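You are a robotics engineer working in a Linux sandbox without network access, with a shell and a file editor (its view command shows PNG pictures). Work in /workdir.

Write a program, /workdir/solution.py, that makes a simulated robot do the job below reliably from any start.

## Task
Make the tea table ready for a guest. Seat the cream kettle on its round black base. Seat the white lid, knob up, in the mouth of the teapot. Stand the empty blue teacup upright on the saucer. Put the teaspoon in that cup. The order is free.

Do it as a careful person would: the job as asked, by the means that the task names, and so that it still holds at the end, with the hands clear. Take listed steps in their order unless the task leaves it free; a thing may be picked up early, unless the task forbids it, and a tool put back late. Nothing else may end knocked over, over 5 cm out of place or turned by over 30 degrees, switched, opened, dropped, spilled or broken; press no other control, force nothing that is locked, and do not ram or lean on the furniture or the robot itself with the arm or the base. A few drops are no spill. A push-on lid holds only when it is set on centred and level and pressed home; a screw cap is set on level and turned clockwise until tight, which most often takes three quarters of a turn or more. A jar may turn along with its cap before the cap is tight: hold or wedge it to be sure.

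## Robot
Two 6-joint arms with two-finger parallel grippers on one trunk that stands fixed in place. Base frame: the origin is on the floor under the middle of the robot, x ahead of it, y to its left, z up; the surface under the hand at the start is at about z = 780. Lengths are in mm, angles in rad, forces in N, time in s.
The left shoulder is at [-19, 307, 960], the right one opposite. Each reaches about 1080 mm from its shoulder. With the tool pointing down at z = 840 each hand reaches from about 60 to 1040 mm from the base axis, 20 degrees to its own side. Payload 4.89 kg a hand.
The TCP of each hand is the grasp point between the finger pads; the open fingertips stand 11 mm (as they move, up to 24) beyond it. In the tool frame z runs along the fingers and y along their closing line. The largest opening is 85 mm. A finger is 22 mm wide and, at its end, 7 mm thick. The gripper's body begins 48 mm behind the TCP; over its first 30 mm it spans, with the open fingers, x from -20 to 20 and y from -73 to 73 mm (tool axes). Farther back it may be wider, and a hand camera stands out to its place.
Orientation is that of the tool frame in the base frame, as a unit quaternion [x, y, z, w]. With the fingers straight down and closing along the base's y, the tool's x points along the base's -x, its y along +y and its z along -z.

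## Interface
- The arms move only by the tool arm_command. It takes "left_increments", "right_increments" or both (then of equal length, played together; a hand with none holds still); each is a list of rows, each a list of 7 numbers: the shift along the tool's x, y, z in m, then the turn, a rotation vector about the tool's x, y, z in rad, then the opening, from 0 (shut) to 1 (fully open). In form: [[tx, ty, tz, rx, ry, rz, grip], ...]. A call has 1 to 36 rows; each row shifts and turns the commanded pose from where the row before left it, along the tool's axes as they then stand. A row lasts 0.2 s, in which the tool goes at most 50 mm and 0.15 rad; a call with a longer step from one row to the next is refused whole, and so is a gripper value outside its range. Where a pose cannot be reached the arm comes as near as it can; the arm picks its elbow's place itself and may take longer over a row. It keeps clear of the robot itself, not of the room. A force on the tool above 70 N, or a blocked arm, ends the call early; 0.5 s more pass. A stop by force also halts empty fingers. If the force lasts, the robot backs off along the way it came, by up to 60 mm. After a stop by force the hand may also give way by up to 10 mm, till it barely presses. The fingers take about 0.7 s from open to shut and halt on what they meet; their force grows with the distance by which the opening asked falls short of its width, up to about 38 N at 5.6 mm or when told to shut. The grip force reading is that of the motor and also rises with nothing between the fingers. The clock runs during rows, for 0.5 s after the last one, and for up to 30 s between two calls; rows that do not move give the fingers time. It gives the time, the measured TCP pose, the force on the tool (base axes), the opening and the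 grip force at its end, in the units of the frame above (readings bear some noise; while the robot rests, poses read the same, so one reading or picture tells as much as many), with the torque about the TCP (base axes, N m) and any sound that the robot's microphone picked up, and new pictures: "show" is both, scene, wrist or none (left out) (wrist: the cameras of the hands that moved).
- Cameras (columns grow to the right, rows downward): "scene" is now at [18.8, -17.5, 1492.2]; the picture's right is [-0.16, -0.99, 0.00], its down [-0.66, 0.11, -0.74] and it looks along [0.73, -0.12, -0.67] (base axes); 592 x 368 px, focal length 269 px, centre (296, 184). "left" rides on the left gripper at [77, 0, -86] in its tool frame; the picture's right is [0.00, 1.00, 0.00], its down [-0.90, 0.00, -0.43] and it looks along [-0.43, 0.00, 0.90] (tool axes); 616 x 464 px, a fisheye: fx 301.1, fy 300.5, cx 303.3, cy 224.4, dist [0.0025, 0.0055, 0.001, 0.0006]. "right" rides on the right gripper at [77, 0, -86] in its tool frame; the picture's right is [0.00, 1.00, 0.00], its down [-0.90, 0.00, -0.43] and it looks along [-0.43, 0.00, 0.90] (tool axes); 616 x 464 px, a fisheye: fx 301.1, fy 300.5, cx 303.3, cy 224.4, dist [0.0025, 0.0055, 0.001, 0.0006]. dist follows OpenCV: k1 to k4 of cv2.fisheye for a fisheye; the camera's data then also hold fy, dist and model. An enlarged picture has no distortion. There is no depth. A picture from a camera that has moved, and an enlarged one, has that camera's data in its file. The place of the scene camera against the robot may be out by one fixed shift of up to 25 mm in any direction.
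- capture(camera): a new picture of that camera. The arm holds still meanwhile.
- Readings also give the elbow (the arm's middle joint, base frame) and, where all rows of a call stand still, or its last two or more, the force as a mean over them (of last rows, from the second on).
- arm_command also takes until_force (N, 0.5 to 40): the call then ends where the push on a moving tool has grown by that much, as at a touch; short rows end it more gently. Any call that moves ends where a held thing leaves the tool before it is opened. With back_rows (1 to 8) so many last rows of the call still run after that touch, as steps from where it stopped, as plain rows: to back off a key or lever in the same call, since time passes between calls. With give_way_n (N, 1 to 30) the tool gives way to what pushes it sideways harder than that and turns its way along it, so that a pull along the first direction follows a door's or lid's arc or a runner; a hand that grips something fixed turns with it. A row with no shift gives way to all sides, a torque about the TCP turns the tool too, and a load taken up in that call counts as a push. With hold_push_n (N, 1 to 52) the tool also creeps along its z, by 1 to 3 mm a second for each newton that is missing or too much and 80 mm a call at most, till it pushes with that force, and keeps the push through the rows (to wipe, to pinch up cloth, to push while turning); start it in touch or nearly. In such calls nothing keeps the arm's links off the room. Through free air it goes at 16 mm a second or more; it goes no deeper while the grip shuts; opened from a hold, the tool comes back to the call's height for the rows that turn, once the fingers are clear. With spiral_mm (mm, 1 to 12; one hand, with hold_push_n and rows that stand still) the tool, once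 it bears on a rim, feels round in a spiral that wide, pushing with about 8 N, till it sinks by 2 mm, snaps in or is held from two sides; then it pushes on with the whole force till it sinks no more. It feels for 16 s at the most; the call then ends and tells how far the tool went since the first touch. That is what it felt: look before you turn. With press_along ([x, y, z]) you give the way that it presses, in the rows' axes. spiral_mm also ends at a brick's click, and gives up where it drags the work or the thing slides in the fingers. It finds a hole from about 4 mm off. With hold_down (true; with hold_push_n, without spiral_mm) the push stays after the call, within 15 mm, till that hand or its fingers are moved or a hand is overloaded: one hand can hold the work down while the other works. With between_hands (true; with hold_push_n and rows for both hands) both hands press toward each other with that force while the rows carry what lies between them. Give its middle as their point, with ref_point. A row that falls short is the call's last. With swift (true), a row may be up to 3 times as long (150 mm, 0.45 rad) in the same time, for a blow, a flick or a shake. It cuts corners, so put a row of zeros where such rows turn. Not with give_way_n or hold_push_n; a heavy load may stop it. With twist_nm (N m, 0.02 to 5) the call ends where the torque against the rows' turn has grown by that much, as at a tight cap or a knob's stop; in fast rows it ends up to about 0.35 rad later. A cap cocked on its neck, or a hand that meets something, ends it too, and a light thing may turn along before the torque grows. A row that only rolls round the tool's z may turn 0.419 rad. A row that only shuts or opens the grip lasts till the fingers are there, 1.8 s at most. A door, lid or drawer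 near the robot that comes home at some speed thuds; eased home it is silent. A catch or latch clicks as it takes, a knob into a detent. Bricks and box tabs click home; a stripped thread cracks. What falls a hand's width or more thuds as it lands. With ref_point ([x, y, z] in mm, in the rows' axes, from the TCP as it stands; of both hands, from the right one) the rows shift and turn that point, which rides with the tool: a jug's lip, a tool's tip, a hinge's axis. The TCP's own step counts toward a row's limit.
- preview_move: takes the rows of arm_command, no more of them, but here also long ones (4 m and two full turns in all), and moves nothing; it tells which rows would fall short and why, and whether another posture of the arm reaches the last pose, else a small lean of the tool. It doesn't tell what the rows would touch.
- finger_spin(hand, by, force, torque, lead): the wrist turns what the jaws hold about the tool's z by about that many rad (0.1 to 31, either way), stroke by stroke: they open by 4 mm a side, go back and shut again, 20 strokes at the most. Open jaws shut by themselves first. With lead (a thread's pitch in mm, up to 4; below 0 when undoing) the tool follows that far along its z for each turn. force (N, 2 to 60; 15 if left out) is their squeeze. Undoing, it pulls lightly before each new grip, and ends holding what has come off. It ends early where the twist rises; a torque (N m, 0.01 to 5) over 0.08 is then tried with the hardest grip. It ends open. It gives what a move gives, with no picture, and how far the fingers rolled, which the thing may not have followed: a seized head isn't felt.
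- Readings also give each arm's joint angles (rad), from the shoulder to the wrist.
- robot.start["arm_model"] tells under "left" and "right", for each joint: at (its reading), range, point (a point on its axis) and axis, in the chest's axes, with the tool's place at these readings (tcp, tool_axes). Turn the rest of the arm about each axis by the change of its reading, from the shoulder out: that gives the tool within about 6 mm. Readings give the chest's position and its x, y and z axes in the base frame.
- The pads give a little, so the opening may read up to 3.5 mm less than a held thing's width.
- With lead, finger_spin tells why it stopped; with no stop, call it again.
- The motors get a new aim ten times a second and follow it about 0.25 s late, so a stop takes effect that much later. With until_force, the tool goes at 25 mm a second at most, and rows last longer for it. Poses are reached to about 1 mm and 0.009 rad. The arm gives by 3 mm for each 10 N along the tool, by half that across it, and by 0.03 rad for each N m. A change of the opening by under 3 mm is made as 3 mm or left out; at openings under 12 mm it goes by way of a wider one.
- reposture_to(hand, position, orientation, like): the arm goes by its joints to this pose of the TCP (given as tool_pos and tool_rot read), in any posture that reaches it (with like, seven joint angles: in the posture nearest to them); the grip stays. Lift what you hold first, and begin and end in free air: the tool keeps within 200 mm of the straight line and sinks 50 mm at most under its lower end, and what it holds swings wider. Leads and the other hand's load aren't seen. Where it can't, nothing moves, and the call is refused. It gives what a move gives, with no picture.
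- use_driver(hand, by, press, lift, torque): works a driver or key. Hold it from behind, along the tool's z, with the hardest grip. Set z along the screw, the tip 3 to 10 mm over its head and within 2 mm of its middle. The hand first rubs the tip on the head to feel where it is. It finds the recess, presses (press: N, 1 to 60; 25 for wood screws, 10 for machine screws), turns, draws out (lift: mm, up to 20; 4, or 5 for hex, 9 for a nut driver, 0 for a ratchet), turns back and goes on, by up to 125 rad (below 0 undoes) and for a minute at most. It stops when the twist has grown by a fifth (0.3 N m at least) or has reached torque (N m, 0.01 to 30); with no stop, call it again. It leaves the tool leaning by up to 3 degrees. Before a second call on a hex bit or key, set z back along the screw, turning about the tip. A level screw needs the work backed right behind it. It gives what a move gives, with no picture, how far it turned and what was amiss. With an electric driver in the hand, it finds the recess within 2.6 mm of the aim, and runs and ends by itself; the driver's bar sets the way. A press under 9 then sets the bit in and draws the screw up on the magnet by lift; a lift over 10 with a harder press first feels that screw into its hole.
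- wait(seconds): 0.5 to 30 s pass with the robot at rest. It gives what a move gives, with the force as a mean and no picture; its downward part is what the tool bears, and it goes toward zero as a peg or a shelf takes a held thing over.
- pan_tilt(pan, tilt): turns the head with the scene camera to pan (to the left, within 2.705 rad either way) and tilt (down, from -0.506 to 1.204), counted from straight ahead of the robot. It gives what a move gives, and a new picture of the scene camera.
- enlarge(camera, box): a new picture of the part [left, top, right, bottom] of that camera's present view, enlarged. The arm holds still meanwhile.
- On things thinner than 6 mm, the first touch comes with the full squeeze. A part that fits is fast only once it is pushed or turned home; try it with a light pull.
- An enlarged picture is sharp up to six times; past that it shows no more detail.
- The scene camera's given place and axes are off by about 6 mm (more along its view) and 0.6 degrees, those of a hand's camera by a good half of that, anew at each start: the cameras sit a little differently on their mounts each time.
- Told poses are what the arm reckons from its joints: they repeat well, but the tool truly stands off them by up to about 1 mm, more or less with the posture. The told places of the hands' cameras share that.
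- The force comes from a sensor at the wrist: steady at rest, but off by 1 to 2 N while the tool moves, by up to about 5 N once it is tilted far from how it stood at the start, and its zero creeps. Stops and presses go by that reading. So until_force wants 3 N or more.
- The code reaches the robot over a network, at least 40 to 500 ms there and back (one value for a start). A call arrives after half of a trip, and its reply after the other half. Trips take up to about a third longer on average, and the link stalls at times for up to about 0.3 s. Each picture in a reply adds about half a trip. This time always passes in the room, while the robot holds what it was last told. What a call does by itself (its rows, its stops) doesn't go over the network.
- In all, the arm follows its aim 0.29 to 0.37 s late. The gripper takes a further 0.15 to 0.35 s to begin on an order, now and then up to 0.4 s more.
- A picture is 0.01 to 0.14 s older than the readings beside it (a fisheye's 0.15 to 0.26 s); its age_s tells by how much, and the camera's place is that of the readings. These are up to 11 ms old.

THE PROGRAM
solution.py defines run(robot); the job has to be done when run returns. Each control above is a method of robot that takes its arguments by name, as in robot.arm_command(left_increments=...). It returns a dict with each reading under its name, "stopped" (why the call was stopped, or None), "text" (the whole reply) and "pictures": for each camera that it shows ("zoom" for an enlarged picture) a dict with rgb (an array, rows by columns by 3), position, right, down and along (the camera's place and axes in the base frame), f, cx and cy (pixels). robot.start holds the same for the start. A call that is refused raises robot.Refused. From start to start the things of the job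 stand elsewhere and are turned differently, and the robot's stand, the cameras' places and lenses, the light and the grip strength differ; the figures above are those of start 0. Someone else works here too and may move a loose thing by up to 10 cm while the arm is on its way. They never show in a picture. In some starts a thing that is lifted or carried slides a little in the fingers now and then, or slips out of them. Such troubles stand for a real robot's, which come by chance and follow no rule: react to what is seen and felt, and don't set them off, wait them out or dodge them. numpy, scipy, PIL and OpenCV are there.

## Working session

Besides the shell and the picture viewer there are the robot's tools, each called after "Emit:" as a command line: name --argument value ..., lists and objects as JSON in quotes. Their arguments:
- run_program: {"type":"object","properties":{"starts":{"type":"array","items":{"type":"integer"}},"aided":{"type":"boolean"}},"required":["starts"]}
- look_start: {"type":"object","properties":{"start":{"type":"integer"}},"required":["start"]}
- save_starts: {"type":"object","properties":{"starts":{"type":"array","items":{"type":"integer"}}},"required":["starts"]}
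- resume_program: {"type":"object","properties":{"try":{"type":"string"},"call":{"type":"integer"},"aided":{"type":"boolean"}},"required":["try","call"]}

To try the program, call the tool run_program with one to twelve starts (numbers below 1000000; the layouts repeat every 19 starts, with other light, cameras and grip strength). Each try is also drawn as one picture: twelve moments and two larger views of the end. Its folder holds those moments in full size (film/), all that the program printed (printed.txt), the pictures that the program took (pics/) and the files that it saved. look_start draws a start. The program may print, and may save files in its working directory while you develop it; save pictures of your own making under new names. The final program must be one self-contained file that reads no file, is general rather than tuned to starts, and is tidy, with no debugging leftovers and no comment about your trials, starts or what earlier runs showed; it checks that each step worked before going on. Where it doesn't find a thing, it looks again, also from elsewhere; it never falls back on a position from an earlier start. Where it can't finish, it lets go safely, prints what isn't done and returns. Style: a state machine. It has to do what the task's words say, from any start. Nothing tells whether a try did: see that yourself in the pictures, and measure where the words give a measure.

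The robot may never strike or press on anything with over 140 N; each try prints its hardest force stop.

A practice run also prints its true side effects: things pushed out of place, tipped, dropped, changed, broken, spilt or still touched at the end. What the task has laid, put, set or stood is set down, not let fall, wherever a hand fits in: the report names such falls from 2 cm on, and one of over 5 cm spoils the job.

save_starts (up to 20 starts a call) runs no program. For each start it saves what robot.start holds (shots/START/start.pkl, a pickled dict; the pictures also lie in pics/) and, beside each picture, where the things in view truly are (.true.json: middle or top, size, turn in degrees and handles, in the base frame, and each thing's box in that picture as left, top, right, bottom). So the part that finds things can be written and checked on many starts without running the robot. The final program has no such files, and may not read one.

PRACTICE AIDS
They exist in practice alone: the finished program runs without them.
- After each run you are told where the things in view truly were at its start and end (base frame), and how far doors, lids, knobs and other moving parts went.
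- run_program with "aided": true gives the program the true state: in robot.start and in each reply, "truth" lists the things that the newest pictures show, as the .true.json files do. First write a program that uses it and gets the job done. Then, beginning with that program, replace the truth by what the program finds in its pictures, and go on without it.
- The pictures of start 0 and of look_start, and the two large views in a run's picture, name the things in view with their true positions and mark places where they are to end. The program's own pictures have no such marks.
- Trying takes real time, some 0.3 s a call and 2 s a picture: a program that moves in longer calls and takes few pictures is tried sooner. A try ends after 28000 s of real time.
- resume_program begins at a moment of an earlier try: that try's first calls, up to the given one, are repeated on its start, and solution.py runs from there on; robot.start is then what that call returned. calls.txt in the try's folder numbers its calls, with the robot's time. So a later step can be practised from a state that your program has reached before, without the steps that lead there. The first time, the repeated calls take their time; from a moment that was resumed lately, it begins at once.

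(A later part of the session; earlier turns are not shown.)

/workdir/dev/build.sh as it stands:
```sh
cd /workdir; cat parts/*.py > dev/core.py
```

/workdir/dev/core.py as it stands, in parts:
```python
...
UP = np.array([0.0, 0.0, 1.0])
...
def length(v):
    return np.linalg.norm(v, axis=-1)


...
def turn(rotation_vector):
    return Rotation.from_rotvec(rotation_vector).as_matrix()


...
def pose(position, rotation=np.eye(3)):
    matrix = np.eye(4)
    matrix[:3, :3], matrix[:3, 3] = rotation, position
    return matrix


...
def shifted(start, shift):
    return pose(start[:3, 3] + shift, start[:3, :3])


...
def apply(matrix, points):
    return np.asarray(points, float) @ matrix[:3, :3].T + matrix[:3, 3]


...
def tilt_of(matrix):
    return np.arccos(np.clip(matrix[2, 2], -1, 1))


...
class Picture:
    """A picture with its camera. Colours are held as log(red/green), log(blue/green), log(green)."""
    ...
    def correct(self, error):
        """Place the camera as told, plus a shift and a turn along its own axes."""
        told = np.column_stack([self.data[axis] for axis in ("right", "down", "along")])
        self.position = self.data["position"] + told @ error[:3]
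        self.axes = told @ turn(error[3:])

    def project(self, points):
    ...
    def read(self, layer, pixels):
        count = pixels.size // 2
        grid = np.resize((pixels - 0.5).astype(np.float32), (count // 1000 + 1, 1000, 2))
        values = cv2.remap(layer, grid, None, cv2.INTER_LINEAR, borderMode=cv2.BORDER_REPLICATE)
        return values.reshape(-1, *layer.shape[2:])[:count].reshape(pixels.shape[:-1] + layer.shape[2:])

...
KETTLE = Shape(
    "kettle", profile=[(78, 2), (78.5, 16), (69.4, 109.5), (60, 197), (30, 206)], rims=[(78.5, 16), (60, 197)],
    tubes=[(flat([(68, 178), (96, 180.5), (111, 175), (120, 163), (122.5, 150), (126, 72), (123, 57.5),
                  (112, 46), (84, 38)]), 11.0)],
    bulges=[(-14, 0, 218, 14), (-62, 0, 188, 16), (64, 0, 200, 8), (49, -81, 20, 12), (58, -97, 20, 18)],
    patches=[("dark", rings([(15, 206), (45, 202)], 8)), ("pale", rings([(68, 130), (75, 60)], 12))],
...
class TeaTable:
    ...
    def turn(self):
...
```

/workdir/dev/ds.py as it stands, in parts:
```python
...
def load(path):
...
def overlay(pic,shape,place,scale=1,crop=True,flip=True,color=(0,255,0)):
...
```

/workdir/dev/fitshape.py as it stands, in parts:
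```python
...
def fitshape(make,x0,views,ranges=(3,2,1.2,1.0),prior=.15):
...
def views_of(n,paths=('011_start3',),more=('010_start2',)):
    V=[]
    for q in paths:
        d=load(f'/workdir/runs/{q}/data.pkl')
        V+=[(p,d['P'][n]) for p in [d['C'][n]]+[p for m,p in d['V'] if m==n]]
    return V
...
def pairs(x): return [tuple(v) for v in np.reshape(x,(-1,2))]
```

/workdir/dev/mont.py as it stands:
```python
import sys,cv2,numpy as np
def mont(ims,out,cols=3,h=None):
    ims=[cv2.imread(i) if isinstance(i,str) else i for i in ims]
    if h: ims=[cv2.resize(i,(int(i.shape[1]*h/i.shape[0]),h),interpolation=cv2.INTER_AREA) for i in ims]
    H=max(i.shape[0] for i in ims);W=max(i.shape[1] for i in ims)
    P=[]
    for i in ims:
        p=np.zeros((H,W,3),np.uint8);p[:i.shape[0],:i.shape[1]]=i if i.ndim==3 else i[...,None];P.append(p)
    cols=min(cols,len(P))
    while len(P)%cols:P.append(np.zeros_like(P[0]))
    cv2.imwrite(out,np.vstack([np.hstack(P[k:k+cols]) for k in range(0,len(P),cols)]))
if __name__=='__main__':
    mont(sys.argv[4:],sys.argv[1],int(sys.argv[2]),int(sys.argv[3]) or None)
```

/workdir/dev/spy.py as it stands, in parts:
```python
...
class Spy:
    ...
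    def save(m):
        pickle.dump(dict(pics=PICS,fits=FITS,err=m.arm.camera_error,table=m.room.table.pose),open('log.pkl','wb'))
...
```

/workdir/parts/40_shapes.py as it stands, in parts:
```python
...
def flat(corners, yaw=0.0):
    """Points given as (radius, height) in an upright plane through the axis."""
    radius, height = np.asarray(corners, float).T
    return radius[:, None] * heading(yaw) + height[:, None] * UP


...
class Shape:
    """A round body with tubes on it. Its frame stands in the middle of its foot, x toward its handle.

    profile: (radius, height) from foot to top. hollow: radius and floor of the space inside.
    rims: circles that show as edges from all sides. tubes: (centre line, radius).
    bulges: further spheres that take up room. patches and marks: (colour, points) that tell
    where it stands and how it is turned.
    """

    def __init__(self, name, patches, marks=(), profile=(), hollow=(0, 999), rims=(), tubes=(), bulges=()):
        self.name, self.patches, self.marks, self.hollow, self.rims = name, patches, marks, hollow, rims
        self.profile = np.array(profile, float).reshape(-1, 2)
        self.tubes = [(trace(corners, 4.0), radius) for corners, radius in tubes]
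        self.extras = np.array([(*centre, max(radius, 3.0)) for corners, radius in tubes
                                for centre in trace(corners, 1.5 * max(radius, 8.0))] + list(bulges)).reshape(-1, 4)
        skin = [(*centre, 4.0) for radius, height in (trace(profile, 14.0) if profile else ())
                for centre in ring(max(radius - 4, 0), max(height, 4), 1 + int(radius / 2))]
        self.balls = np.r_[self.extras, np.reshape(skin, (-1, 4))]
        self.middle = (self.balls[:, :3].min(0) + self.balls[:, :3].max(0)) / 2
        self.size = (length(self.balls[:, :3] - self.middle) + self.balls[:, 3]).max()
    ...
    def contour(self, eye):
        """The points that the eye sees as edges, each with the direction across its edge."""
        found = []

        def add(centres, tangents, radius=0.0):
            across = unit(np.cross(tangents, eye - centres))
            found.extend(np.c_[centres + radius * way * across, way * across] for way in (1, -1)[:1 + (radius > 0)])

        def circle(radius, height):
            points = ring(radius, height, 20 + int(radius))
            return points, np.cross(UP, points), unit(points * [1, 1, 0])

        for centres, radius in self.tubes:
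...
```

```bash
cd /workdir && ls runs/ runs/013_start3 runs/013_start3/pics | head -100; cat dev/ds.py; grep -h -A12 '"name": "kettle base"\|kettle' shots/3/pics/*scene.true.json | head -80
```

```text
runs/:
002_start1
003_start1
004_start11
005_start11
006_start11
007_start11
008_start11
010_start2
010_start7
011_start3
012_start3
013_start3

runs/013_start3:
calls.txt
film
film.png
log.pkl
log.txt
pics
printed.txt
solution.py

runs/013_start3/pics:
000_left.json
000_left.png
000_right.json
000_right.png
000_scene.json
000_scene.png
005_zoom.json
005_zoom.png
009_zoom.json
009_zoom.png
013_zoom.json
013_zoom.png
017_zoom.json
017_zoom.png
020_zoom.json
020_zoom.png
024_zoom.json
024_zoom.png
027_zoom.json
027_zoom.png
031_zoom.json
031_zoom.png
034_zoom.json
034_zoom.png
039_zoom.json
039_zoom.png
049_zoom.json
049_zoom.png
052_zoom.json
052_zoom.png
064_zoom.json
064_zoom.png
067_zoom.json
067_zoom.png
071_zoom.json
071_zoom.png
076_zoom.json
076_zoom.png
084_zoom.json
084_zoom.png
088_zoom.json
088_zoom.png
097_zoom.json
097_zoom.png
100_zoom.json
100_zoom.png
104_zoom.json
104_zoom.png
111_zoom.json
111_zoom.png
118_zoom.json
118_zoom.png
122_zoom.json
122_zoom.png
135_zoom.json
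135_zoom.png
138_zoom.json
138_zoom.png
142_zoom.json
142_zoom.png
146_zoom.json
146_zoom.png
155_zoom.json
155_zoom.png
159_zoom.json
159_zoom.png
167_zoom.json
167_zoom.png
import sys,pickle; sys.path.insert(0,'/workdir/dev')
from core import *
from mont import mont
np.set_printoptions(precision=2,suppress=True,linewidth=170)
OFF={'floral saucer':0,'floral teacup':12.4,'teaspoon':-48,'teapot lid':0,'teapot':-3,'kettle base':0,'kettle':31.5}
SH={'kettle':KETTLE,'kettle base':BASE,'teapot':TEAPOT,'floral teacup':CUP,'teapot lid':LID,'floral saucer':SAUCER,'teaspoon':SPOON}
def true_pose(t):
    y=np.radians(t['yaw']); c=np.array(t['centre'],float)-OFF[t['name']]*heading(y)
    return standing(c[0],c[1],0,y+np.pi*(t['name']=='teaspoon'))
def load(path):
    d=pickle.load(open(path,'rb'))
    table=Table(*d['table'][:2,3],yaw_of(d['table']))
    def mk(data,tool):
        p=Picture(data,tool);p.correct(d['err']);p.balance(table);return p
    d['T']=table;d['S']=[mk(*x) for x in d['survey']];d['C']={n:mk(*x) for n,x in d['close'].items()}
    d['V']=[(n,mk(a,b)) for n,a,b in d.get('sideviews',[])]
    d['P']={n:true_pose(t) for n,t in d['truth'].items() if n in OFF}
    return d
def overlay(pic,shape,place,scale=1,crop=True,flip=True,color=(0,255,0)):
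    im=cv2.resize(np.ascontiguousarray(pic.data['rgb'][...,::-1]),None,fx=scale,fy=scale,interpolation=cv2.INTER_CUBIC)
    im=np.clip(255*(im/255.)**.75,0,255).astype(np.uint8)
    pts,nr=shape.contour(apply(np.linalg.inv(place),pic.position))
    w=apply(place,pts);w=w[pic.shows(w)]
    if not len(w): return im
    px=pic.project(w)*scale-.5
    for u,v in px: cv2.circle(im,(int(u*16),int(v*16)),16,color,-1,cv2.LINE_AA,4)
    if crop:
        c=(px.min(0)+px.max(0))/2;h=(px.max(0)-px.min(0)).max()/2+25
        im=cv2.getRectSubPix(im,(int(2*h),int(2*h)),tuple(c))
    return np.ascontiguousarray(im[::-1,::-1]) if flip else im
{"time_s": 0.0, "things": [{"name": "kettle", "centre": [889.0, -516.0, 938.0], "size": [219.0, 156.0, 196.0], "yaw": -156.0, "tilt": 0, "foot_top_z": [840.0, 1036.0], "handles": [[803.0, -554.0, 953.0]], "box": [357, 134, 406, 188]}, {"name": "kettle base", "centre": [1137.0, -368.0, 851.0], "size": [179.0, 179.0, 23.0], "yaw": 53.0, "tilt": 0, "foot_top_z": [840.0, 863.0], "box": [317, 146, 351, 166]}, {"name": "teapot lid", "centre": [809.0, -267.0, 860.0], "size": [86.0, 86.0, 40.0], "yaw": -120.0, "tilt": 0, "foot_top_z": [840.0, 880.0], "handles": [[809.0, -267.0, 876.0]], "box": [321, 189, 341, 203]}, {"name": "teapot", "centre": [956.0, -156.0, 899.0], "size": [253.0, 140.0, 119.0], "yaw": 154.0, "tilt": 0, "foot_top_z": [840.0, 959.0], "handles": [[847.0, -103.0, 908.0]], "box": [287, 146, 315, 186]}, {"name": "floral teacup", "centre": [675.0, -346.0, 868.0], "size": [108.0, 80.0, 56.0], "yaw": 26.0, "tilt": 0, "foot_top_z": [840.0, 896.0], "handles": [[719.0, -325.0, 876.0]], "box": [350, 201, 375, 223]}, {"name": "floral saucer", "centre": [530.0, -233.0, 849.0], "size": [136.0, 136.0, 19.0], "yaw": 78.0, "tilt": 0, "foot_top_z": [840.0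, 859.0], "box": [321, 232, 362, 265]}, {"name": "teaspoon", "centre": [706.0, -86.0, 847.0], "size": [140.0, 29.0, 14.0], "yaw": -33.0, "tilt": 0, "foot_top_z": [840.0, 854.0], "handles": [[689.0, -76.0, 847.0]], "box": [282, 205, 300, 230]}, {"name": "floral teacup", "centre": [582.0, 59.0, 868.0], "size": [108.0, 80.0, 56.0], "yaw": 45.0, "tilt": 0, "foot_top_z": [840.0, 896.0], "handles": [[617.0, 93.0, 876.0]], "box": [241, 229, 267, 254]}, {"name": "milk jug", "centre": [688.0, 136.0, 890.0], "size": [95.0, 72.0, 101.0], "yaw": 45.0, "tilt": 0, "foot_top_z": [840.0, 941.0], "handles": [[717.0, 166.0, 903.0]], "box": [220, 203, 244, 235]}, {"name": "Q key", "centre": [419.0, -654.0, 841.0], "handles": [[419.0, -654.0, 846.0]], "moves": "slides", "axis": [0.0, 0.0, -1.0], "now": -0.0, "shut_open": [0.0, 6.0]}, {"name": "A key", "centre": [397.0, -643.0, 833.0], "handles": [[397.0, -643.0, 838.0]], "moves": "slides", "axis": [0.0, 0.0, -1.0], "now": -0.0, "shut_open": [0.0, 6.0]}, {"name": "Z key", "centre": [375.0, -633.0, 825.0], "handles": [[375.0, -633.0, 830.0]], "moves": "slides", "axis": [0.0, 0.0, -1.0], "now": -0.0, "shut_open": [0.0, 6.0]}, {"name": "W key", "centre": [404.0, -669.0, 841.0], "handles": [[404.0, -669.0, 846.0]], "moves": "slides", "axis": [0.0, 0.0, -1.0], "now": -0.0, "shut_open": [0.0, 6.0]}, {"name": "S key", "centre": [383.0, -658.0, 833.0], "handles": [[383.0, -658.0, 838.0]], "moves": "slides", "axis": [0.0, 0.0, -1.0], "now": -0.0, "shut_open": [0.0, 6.0]}, {"name": "X key", "centre": [361.0, -648.0, 825.0], "handles": [[361.0, -648.0, 830.0]], "moves": "slides", "axis": [0.0, 0.0, -1.0], "now": -0.0, "shut_open": [0.0, 6.0]}, {"name": "E key", "centre": [390.0, -684.0, 841.0], "handles": [[390.0, -684.0, 846.0]], "moves": "slides", "axis":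 [0.0, 0.0, -1.0], "now": -0.0, "shut_open": [0.0, 6.0]}]}
```

```bash
cd /workdir && ls runs/013_start3/film; python3 - <<'E'
import sys; sys.path.insert(0,'dev')
from ds import *
d=pickle.load(open('runs/013_start3/log.pkl','rb'))
ims=[]
for p in d['pics']:
    print(p['n'],p['data']['f'],{k:(t['centre'],t['foot_top_z'],t['tilt']) for k,t in p['truth'].items() if k in('kettle','base')})
sel=[p for p in d['pics'] if p['n'] in (82,91,97,100,111)]
im=np.hstack([cv2.resize(p['data']['rgb'][...,::-1],(616,616)) for p in sel[:3]])
im2=np.hstack([cv2.resize(p['data']['rgb'][...,::-1],(616,616)) for p in sel[3:]+sel[:1]])
cv2.imwrite('/tmp/v1.png',np.vstack([im,im2]))
E
```

```text
00_0s.png
01_18s.png
02_29s.png
03_54s.png
04_73s.png
05_84s.png
06_103s.png
07_115s.png
08_141s.png
09_171s.png
10_192s.png
11_221s.png
4 311.9 {'kettle': ([889.0, -516.0, 938.0], [840.0, 1036.0], 0), 'base': ([1137.0, -368.0, 851.0], [840.0, 863.0], 0)}
7 282.3 {'kettle': ([889.0, -516.0, 938.0], [840.0, 1036.0], 0), 'base': ([1137.0, -368.0, 851.0], [840.0, 863.0], 0)}
10 281.3 {'kettle': ([889.0, -516.0, 938.0], [840.0, 1036.0], 0), 'base': ([1137.0, -368.0, 851.0], [840.0, 863.0], 0)}
13 291.9 {'kettle': ([889.0, -516.0, 938.0], [840.0, 1036.0], 0), 'base': ([1137.0, -368.0, 851.0], [840.0, 863.0], 0)}
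16 332.4 {'kettle': ([889.0, -516.0, 938.0], [840.0, 1036.0], 0), 'base': ([1137.0, -368.0, 851.0], [840.0, 863.0], 0)}
19 331.1 {'kettle': ([889.0, -516.0, 938.0], [840.0, 1036.0], 0), 'base': ([1137.0, -368.0, 851.0], [840.0, 863.0], 0)}
22 332.4 {'kettle': ([889.0, -516.0, 938.0], [840.0, 1036.0], 0), 'base': ([1137.0, -368.0, 851.0], [840.0, 863.0], 0)}
25 421.0 {'kettle': ([889.0, -516.0, 938.0], [840.0, 1036.0], 0), 'base': ([1137.0, -368.0, 851.0], [840.0, 863.0], 0)}
28 429.7 {'kettle': ([889.0, -516.0, 938.0], [840.0, 1036.0], 0), 'base': ([1137.0, -368.0, 851.0], [840.0, 863.0], 0)}
32 283.4 {'kettle': ([889.0, -516.0, 938.0], [840.0, 1036.0], 0), 'base': ([1137.0, -368.0, 851.0], [840.0, 863.0], 0)}
40 283.4 {'kettle': ([889.0, -516.0, 938.0], [840.0, 1036.0], 0), 'base': ([1137.0, -368.0, 851.0], [840.0, 863.0], 0)}
43 283.4 {'kettle': ([889.0, -516.0, 938.0], [840.0, 1036.0], 0), 'base': ([1137.0, -368.0, 851.0], [840.0, 863.0], 0)}
52 427.8 {'kettle': ([889.0, -516.0, 938.0], [840.0, 1036.0], 0), 'base': ([1137.0, -368.0, 851.0], [840.0, 863.0], 0)}
55 388.9 {'kettle': ([889.0, -516.0, 938.0], [840.0, 1036.0], 0), 'base': ([1137.0, -368.0, 851.0], [840.0, 863.0], 0)}
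58 440.4 {'kettle': ([889.0, -516.0, 938.0], [840.0, 1036.0], 0), 'base': ([1137.0, -368.0, 851.0], [840.0, 863.0], 0)}
62 283.4 {'kettle': ([889.0, -516.0, 938.0], [840.0, 1036.0], 0), 'base': ([1137.0, -368.0, 851.0], [840.0, 863.0], 0)}
69 283.4 {'kettle': ([889.0, -516.0, 938.0], [840.0, 1036.0], 0), 'base': ([1137.0, -368.0, 851.0], [840.0, 863.0], 0)}
72 283.4 {'kettle': ([889.0, -516.0, 938.0], [840.0, 1036.0], 0), 'base': ([1137.0, -368.0, 851.0], [840.0, 863.0], 0)}
79 442.0 {'kettle': ([889.0, -516.0, 938.0], [840.0, 1036.0], 0), 'base': ([1137.0, -368.0, 851.0], [840.0, 863.0], 0)}
82 406.0 {'kettle': ([889.0, -516.0, 938.0], [840.0, 1036.0], 0), 'base': ([1137.0, -368.0, 851.0], [840.0, 863.0], 0)}
85 381.4 {'kettle': ([889.0, -516.0, 938.0], [840.0, 1036.0], 0), 'base': ([1137.0, -368.0, 851.0], [840.0, 863.0], 0)}
91 283.4 {'kettle': ([889.0, -516.0, 938.0], [840.0, 1036.0], 0), 'base': ([1137.0, -368.0, 851.0], [840.0, 863.0], 0)}
97 283.4 {'kettle': ([888.0, -516.0, 970.0], [870.0, 1070.0], 1), 'base': ([1137.0, -368.0, 851.0], [840.0, 863.0], 0)}
100 283.4 {'kettle': ([1097.0, -367.0, 975.0], [871.0, 1079.0], 3), 'base': ([1137.0, -368.0, 851.0], [840.0, 863.0], 0)}
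111 384.3 {'kettle': ([1101.0, -372.0, 954.0], [856.0, 1052.0], 0), 'base': ([1137.0, -368.0, 851.0], [840.0, 863.0], 0)}
114 429.5 {'kettle': ([1101.0, -372.0, 954.0], [856.0, 1052.0], 0), 'base': ([1137.0, -368.0, 851.0], [840.0, 863.0], 0)}
117 419.3 {'kettle': ([1101.0, -372.0, 954.0], [856.0, 1052.0], 0), 'base': ([1137.0, -368.0, 851.0], [840.0, 863.0], 0)}
121 283.4 {'kettle': ([1101.0, -372.0, 954.0], [856.0, 1052.0], 0), 'base': ([1137.0, -368.0, 851.0], [840.0, 863.0], 0)}
129 283.4 {'kettle': ([1101.0, -372.0, 954.0], [856.0, 1052.0], 0), 'base': ([1137.0, -368.0, 851.0], [840.0, 863.0], 0)}
132 283.4 {'kettle': ([1101.0, -372.0, 954.0], [856.0, 1052.0], 0), 'base': ([1137.0, -368.0, 851.0], [840.0, 863.0], 0)}
139 419.3 {'kettle': ([1101.0, -372.0, 954.0], [856.0, 1052.0], 0), 'base': ([1137.0, -368.0, 851.0], [840.0, 863.0], 0)}
```

View /tmp/v1.png

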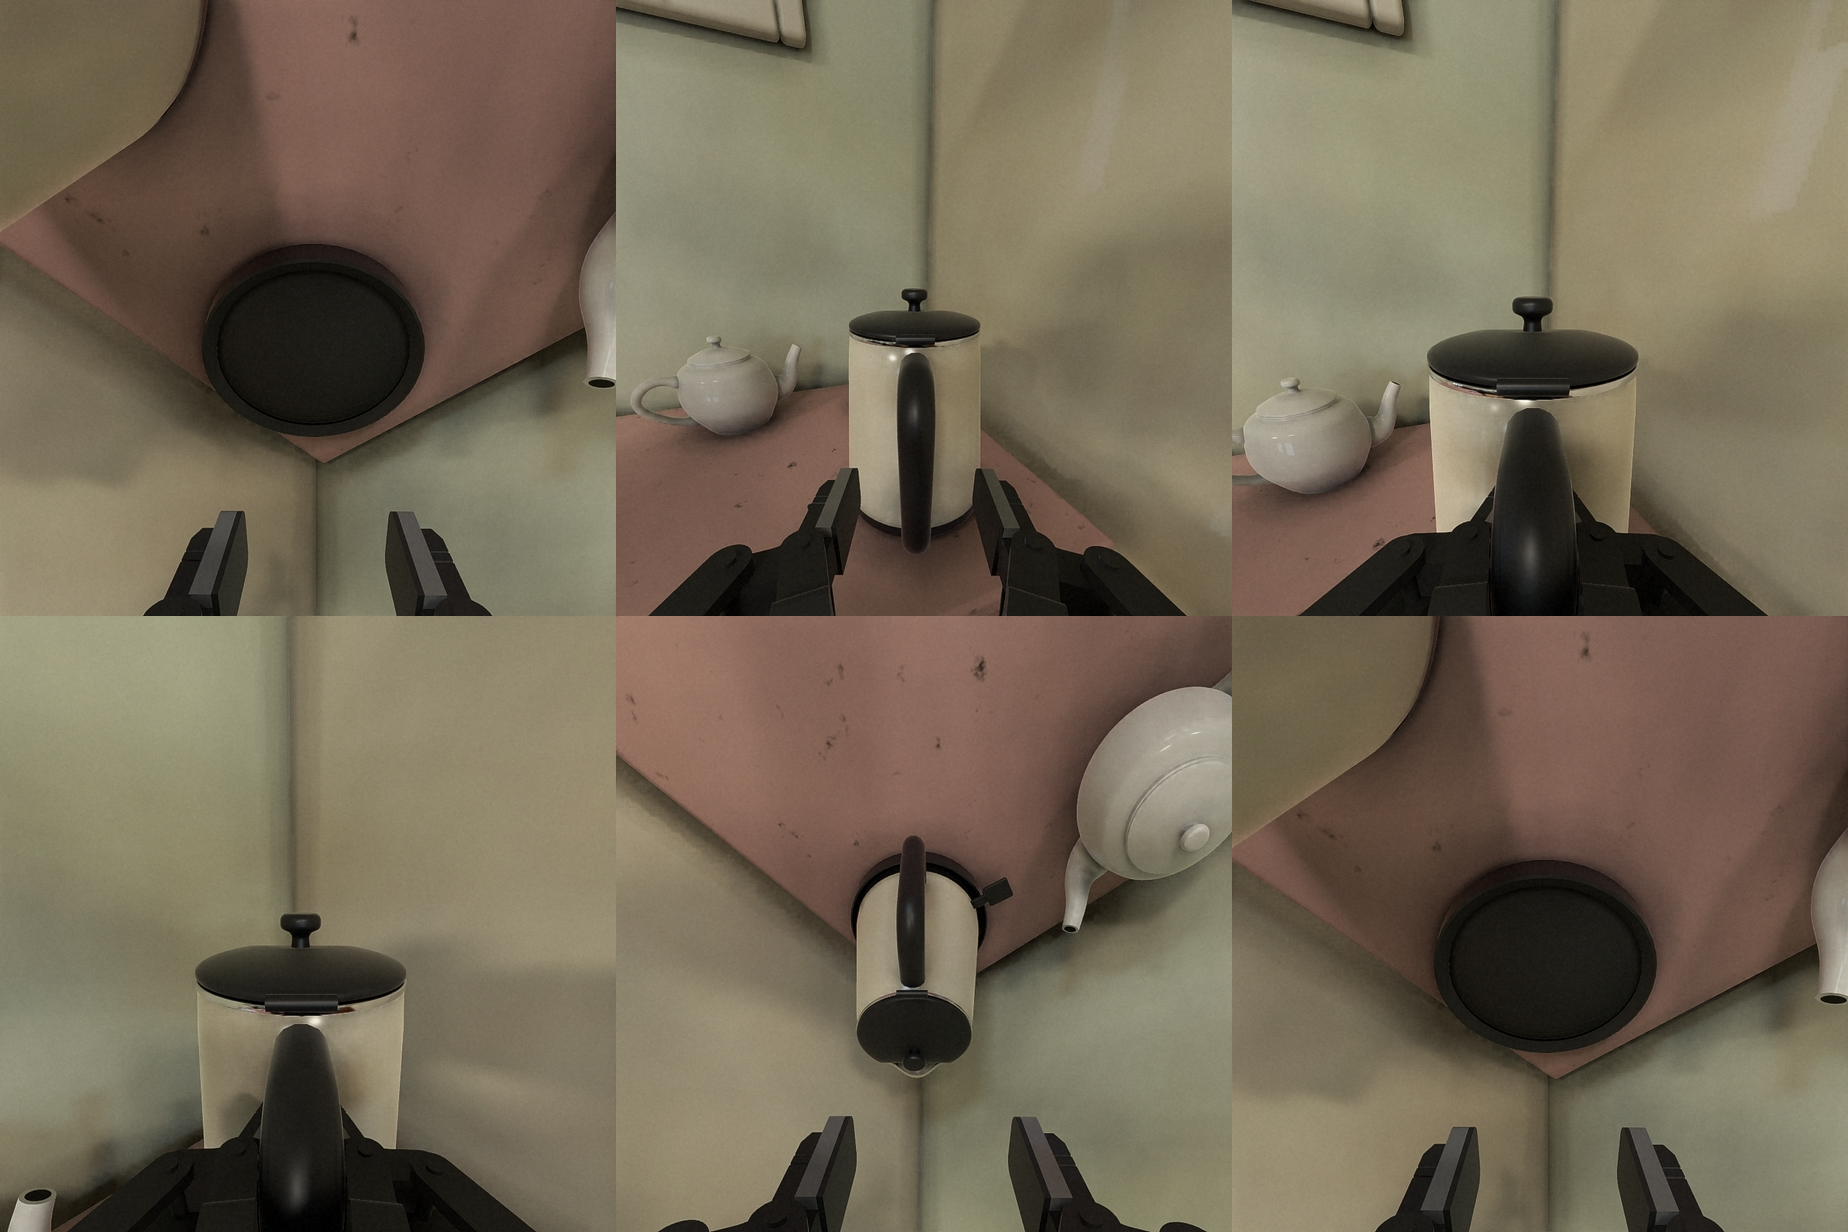

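```bash
cd /workdir && cat > /tmp/k4.py <<'E'
import sys; sys.path.insert(0,'/workdir/dev')
from ds import *
def mk(p,d):
    q=Picture(p['data'],p['tool'],p['opening']);q.correct(d['err']);return q
def kettle_true(t):
    y=np.radians(t['yaw']);h=t['foot_top_z'][1]-t['foot_top_z'][0]
    th=max(h-196,0)/216
    R=turn(y*UP)@turn([0,-th,0])
    c=np.array([*t['centre'][:2],np.mean(t['foot_top_z'])])
    return pose(c+R@[-31.5,0,-98],R)
if __name__=='__main__':
    d=pickle.load(open('/workdir/runs/013_start3/log.pkl','rb'))
    ims=[]
    for p in d['pics']:
        if p['n'] in (91,97,100):
            q=mk(p,d);P=kettle_true(p['truth']['kettle']);print(P[:3,3],np.degrees(tilt_of(P)),(np.linalg.inv(q.tool)@P)[:3,3])
            im=overlay(q,KETTLE,P,4,flip=False);ims.append(cv2.resize(im,(900,900)))
    cv2.imwrite('/tmp/v1.png',np.hstack(ims[:2]))
E
python3 /tmp/k4.py; cat dev/fitshape.py
```

```text
[ 917.78 -503.19  840.  ] 0.0 [-145.26   -1.55  209.98]
[ 915.11 -503.93  871.43] 1.0610329539452352 [-151.78   -1.22   97.91]
[1123.01 -366.55  875.4 ] 3.1830988618377094 [-152.19    0.26   98.14]
from ds import *
from scipy.spatial import cKDTree
def fitshape(make,x0,views,ranges=(3,2,1.2,1.0),prior=.15):
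    x=np.array(x0,float);x0=x.copy()
    for R in ranges:
        sh=make(x);E=[]
        offs=np.arange(-R,R+.01,.1)
        for pic,place in views:
            pl=shifted(place,[x[-2],x[-1],0]);inv=np.linalg.inv(pl)
            eye=apply(inv,pic.position);p,n=sh.contour(eye)
            ok=pic.shows(apply(pl,p));p,n=p[ok],n[ok]
            s=edge_strength(pic,apply(pl,p),n@pl[:3,:3].T,offs)
            k=s.argmax(1);good=(k>0)&(k<len(offs)-1)&(s.max(1)>.22)
            E.append(apply(pl,(p+offs[k][:,None]*n)[good]))
        def res(x):
            sh=make(x);out=[]
            for (pic,place),e in zip(views,E):
                pl=shifted(place,[x[-2],x[-1],0]);inv=np.linalg.inv(pl)
                eye=apply(inv,pic.position);p,n=sh.contour(eye);e=apply(inv,e)
                i=cKDTree(unit(p-eye)).query(unit(e-eye),k=4)[1]
                q=eye+unit(e-eye)[:,None]*length(p[i]-eye)[...,None]
                r=dot(q-p[i],n[i]);c=np.abs(r)+.15*length(q-p[i])
                out.append(np.abs(r[np.arange(len(e)),c.argmin(1)])*np.sign(r[np.arange(len(e)),c.argmin(1)]*dot(n[i][np.arange(len(e)),c.argmin(1)],p[i][np.arange(len(e)),c.argmin(1)]-[0,0,10])))
            return np.r_[np.concatenate(out),prior*(x-x0)]
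        def jac(x):
            J=[]
            for k in range(len(x)):
                dx=np.zeros(len(x));dx[k]=.15
                j=(res(x+dx)-res(x-dx))/.3;j[np.abs(j)>1.6]=0;J.append(j)
            return np.array(J).T
        for it in range(3):
            r=res(x);J=jac(x);w=1/(1+(r/.5)**2);w[-len(x):]=1
            x=x-np.linalg.solve(J.T@(J*w[:,None]),J.T@(w*r))
        print(R,np.median(np.abs(res(x))).round(2),len(r))
    return x
def views_of(n,paths=('011_start3',),more=('010_start2',)):
    V=[]
    for q in paths:
        d=load(f'/workdir/runs/{q}/data.pkl')
        V+=[(p,d['P'][n]) for p in [d['C'][n]]+[p for m,p in d['V'] if m==n]]
    return V
def show(make,x,V,out):
    return [overlay(p,make(x),shifted(pl,[x[-2],x[-1],0])) for p,pl in V]
def pairs(x): return [tuple(v) for v in np.reshape(x,(-1,2))]
```

View /tmp/v1.png

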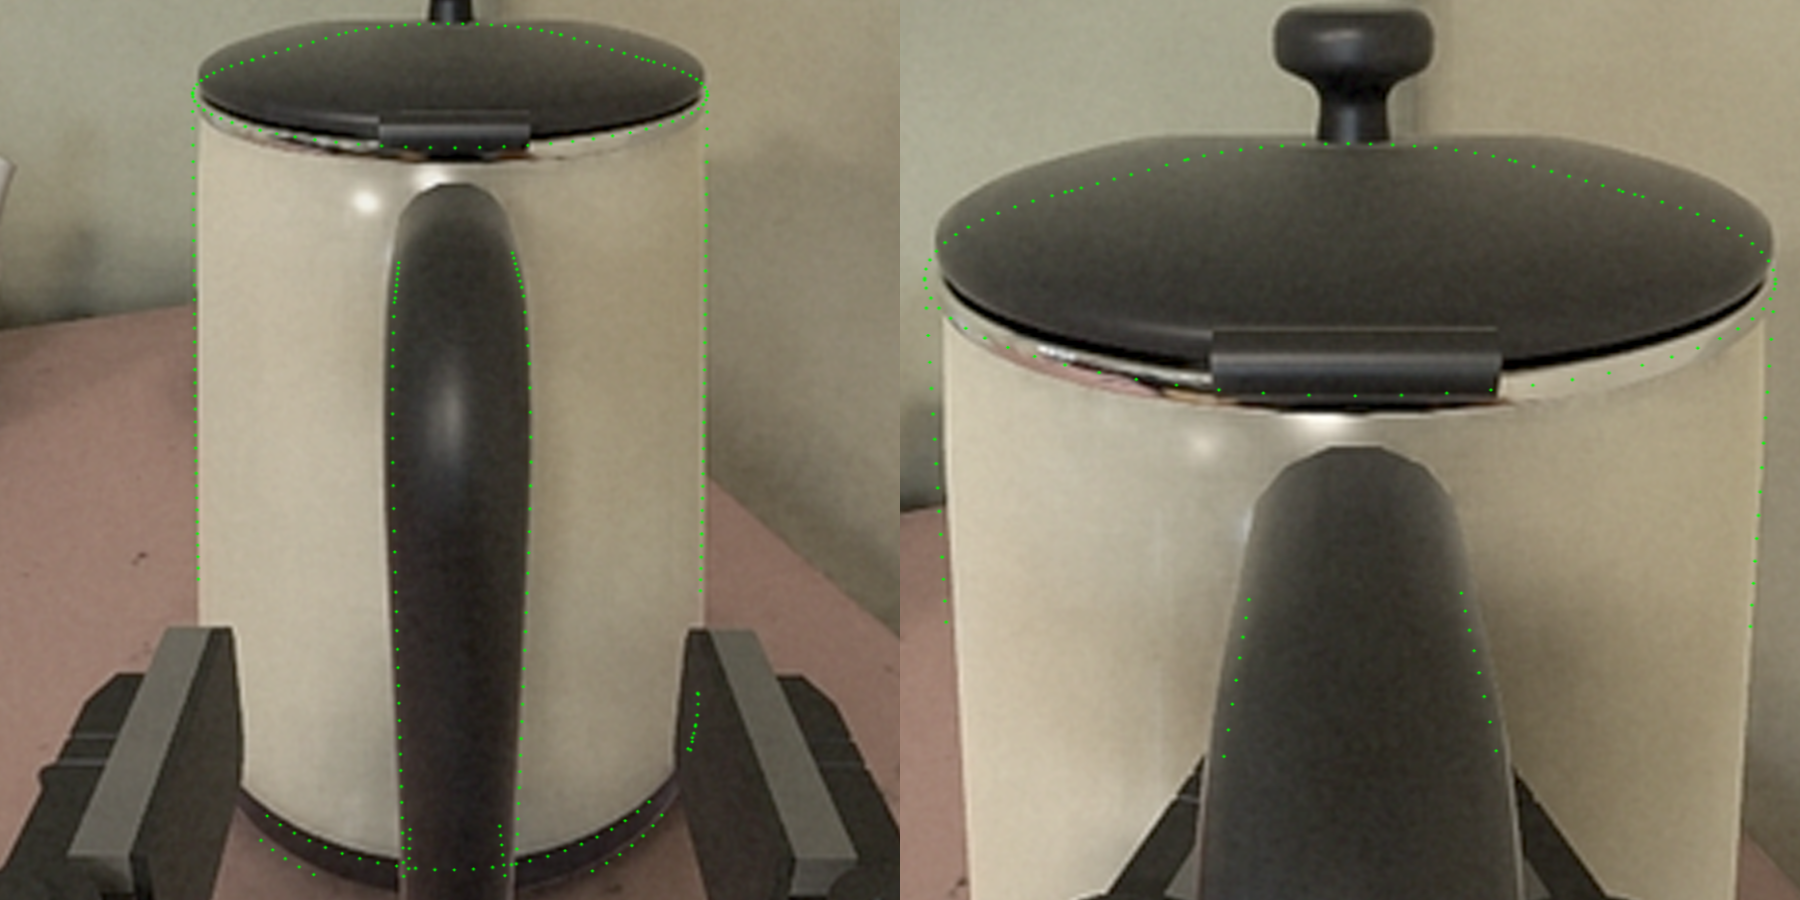

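```bash
cd /workdir && cat > /tmp/k5.py <<'E'
import sys; sys.path.insert(0,'/workdir/dev'); sys.path.insert(0,'/tmp')
from ds import *
from k4 import mk,kettle_true
from fitshape import views_of
def kviews():
    V=views_of('kettle',('011_start3','010_start2','010_start7'))
    d=pickle.load(open('/workdir/runs/013_start3/log.pkl','rb'))
    for p in d['pics']:
        if p['n'] in (85,91,97,100,111): V.append((mk(p,d),kettle_true(p['truth']['kettle'])))
    return V
def top(pic,sh,pl,h=85,c=(0,0,200),s=4,n=620):
    im=overlay(pic,sh,pl,s,crop=False,flip=False)
    c=apply(pl,c);px=pic.project(c)*s;r=h*pic.data['f']/length(c-pic.position)*s
    im=cv2.resize(cv2.getRectSubPix(im,(int(2*r),int(2*r)),tuple(px)),(n,n),interpolation=cv2.INTER_AREA)
    return im if pic.axes[2,1]<0 else np.ascontiguousarray(im[::-1,::-1])
if __name__=='__main__':
    V=kviews();print(len(V))
    for p,pl in V: print(apply(np.linalg.inv(pl),p.position))
    ims=[top(p,KETTLE,pl,n=470) for p,pl in V][:12]
    while len(ims)%4: ims.append(ims[0]*0)
    cv2.imwrite('/tmp/v1.png',np.vstack([np.hstack(ims[i:i+4]) for i in range(0,len(ims),4)]))
E
python3 /tmp/k5.py
```

```text
10
[ 205.22 -101.67  463.33]
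[ 166.66 -379.79  354.97]
[434.96 -14.49 353.87]
[-105.02  200.88  449.76]
[253.58 -86.55 446.89]
[178.83 -95.97 518.83]
[270.3   -4.39 249.8 ]
[166.53  -1.8  240.26]
[167.19  -0.54 240.25]
[308.29 -17.22 451.69]
```

View /tmp/v1.png

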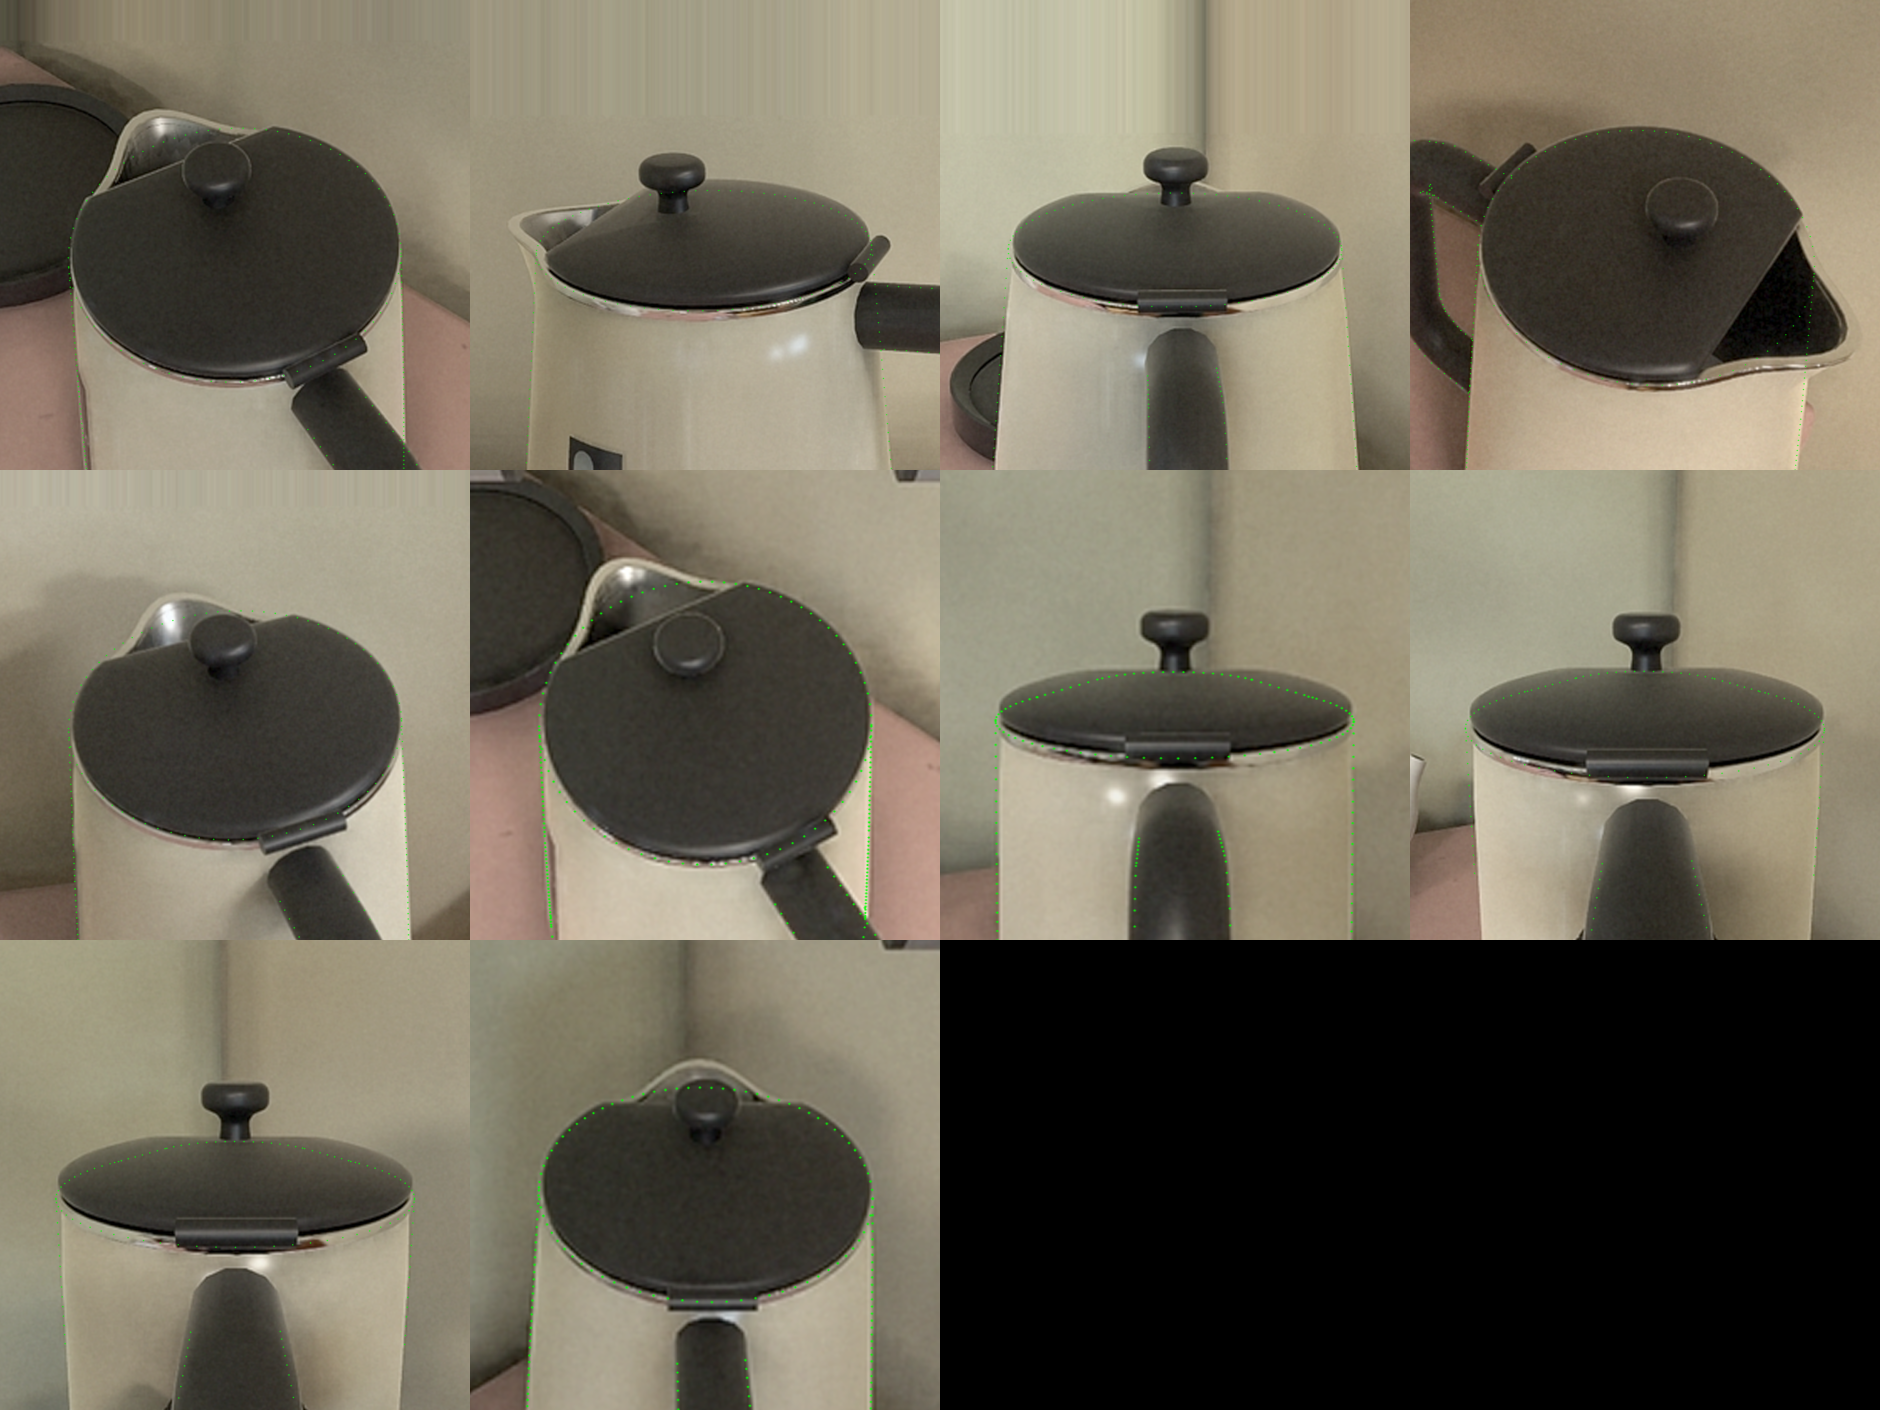

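```bash
cd /workdir && python3 - <<'E'
import re
p='parts/40_shapes.py';s=open(p).read()
s=s.replace('''    bulges: further spheres that take up room. patches and marks: (colour, points) that tell
    where it stands and how it is turned.
    """

    def __init__(self, name, patches, marks=(), profile=(), hollow=(0, 999), rims=(), tubes=(), bulges=()):
        self.name, self.patches, self.marks, self.hollow, self.rims = name, patches, marks, hollow, rims
''','''    fittings: (offset, shape) of round parts off its axis. bulges: further spheres that take up room.
    patches and marks: (colour, points) that tell where it stands and how it is turned.
    """

    def __init__(self, name, patches=(), marks=(), profile=(), hollow=(0, 999), rims=(), tubes=(), fittings=(),
                 bulges=()):
        self.name, self.patches, self.marks = name, patches, marks
        self.hollow, self.rims, self.fittings = hollow, rims, fittings
''')
s=s.replace('''        found = []

        def add(centres''','''        found = [np.hstack(part.contour(eye - offset)) + (*offset, 0, 0, 0) for offset, part in self.fittings]

        def add(centres''')
open(p,'w').write(s)
E
sh dev/build.sh; cat > /tmp/k6.py <<'E'
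import sys; sys.path.insert(0,'/workdir/dev'); sys.path.insert(0,'/tmp')
from k5 import *
from fitshape import *
V=kviews()
x0=[78,2,78.5,16,69.4,109.5,59.5,193, 58.5,199,58,202,45,206.5,22,210,  -15, 5,212,5.5,219,11.3,223,11.4,228,9,230, 63,199,3.5,
   11.5, 96,180.5,111,175,120,163,122.5,150,126,72, 0,0]
def make(x):
    return Shape('kettle',profile=pairs(x[:16]),rims=[tuple(x[2:4]),tuple(x[6:8]),tuple(x[8:10])],
      fittings=[((x[16],0,0),Shape('knob',profile=pairs(x[17:27])))],
      tubes=[(flat([(66,178)]+pairs(x[31:41])+[(123,57.5),(112,46),(84,38)]),x[30]),([(x[27],-13,x[28]),(x[27],13,x[28])],x[29])])
if __name__=='__main__':
    x=fitshape(make,x0,V,ranges=(2,1.5,1.0))
    print(x.round(1).tolist());np.save('/tmp/kx.npy',x)
    sh=make(x)
    ims=[top(p,sh,shifted(pl,[x[-2],x[-1],0]),n=900,s=5) for p,pl in [V[1],V[6],V[7],V[9]]]
    cv2.imwrite('/tmp/v1.png',np.vstack([np.hstack(ims[i:i+2]) for i in range(0,4,2)]))
E
time python3 /tmp/k6.py
```

```text
2 0.39 3665
1.5 0.35 3559
1.0 0.29 3111
[78.2, 4.5, 78.9, 18.4, 69.9, 107.1, 59.5, 193.7, 58.5, 197.4, 58.5, 200.5, 51.3, 205.1, 22.1, 209.5, -14.4, 5.6, 214.2, 5.4, 217.2, 11.2, 222.2, 9.7, 228.3, 8.9, 230.4, 61.8, 199.3, 2.9, 11.2, 97.1, 180.2, 110.6, 174.6, 119.7, 162.4, 122.0, 150.8, 125.2, 70.5, -0.1, -0.2]
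real	0m40.951s
user	0m40.983s
sys	0m0.630s
```

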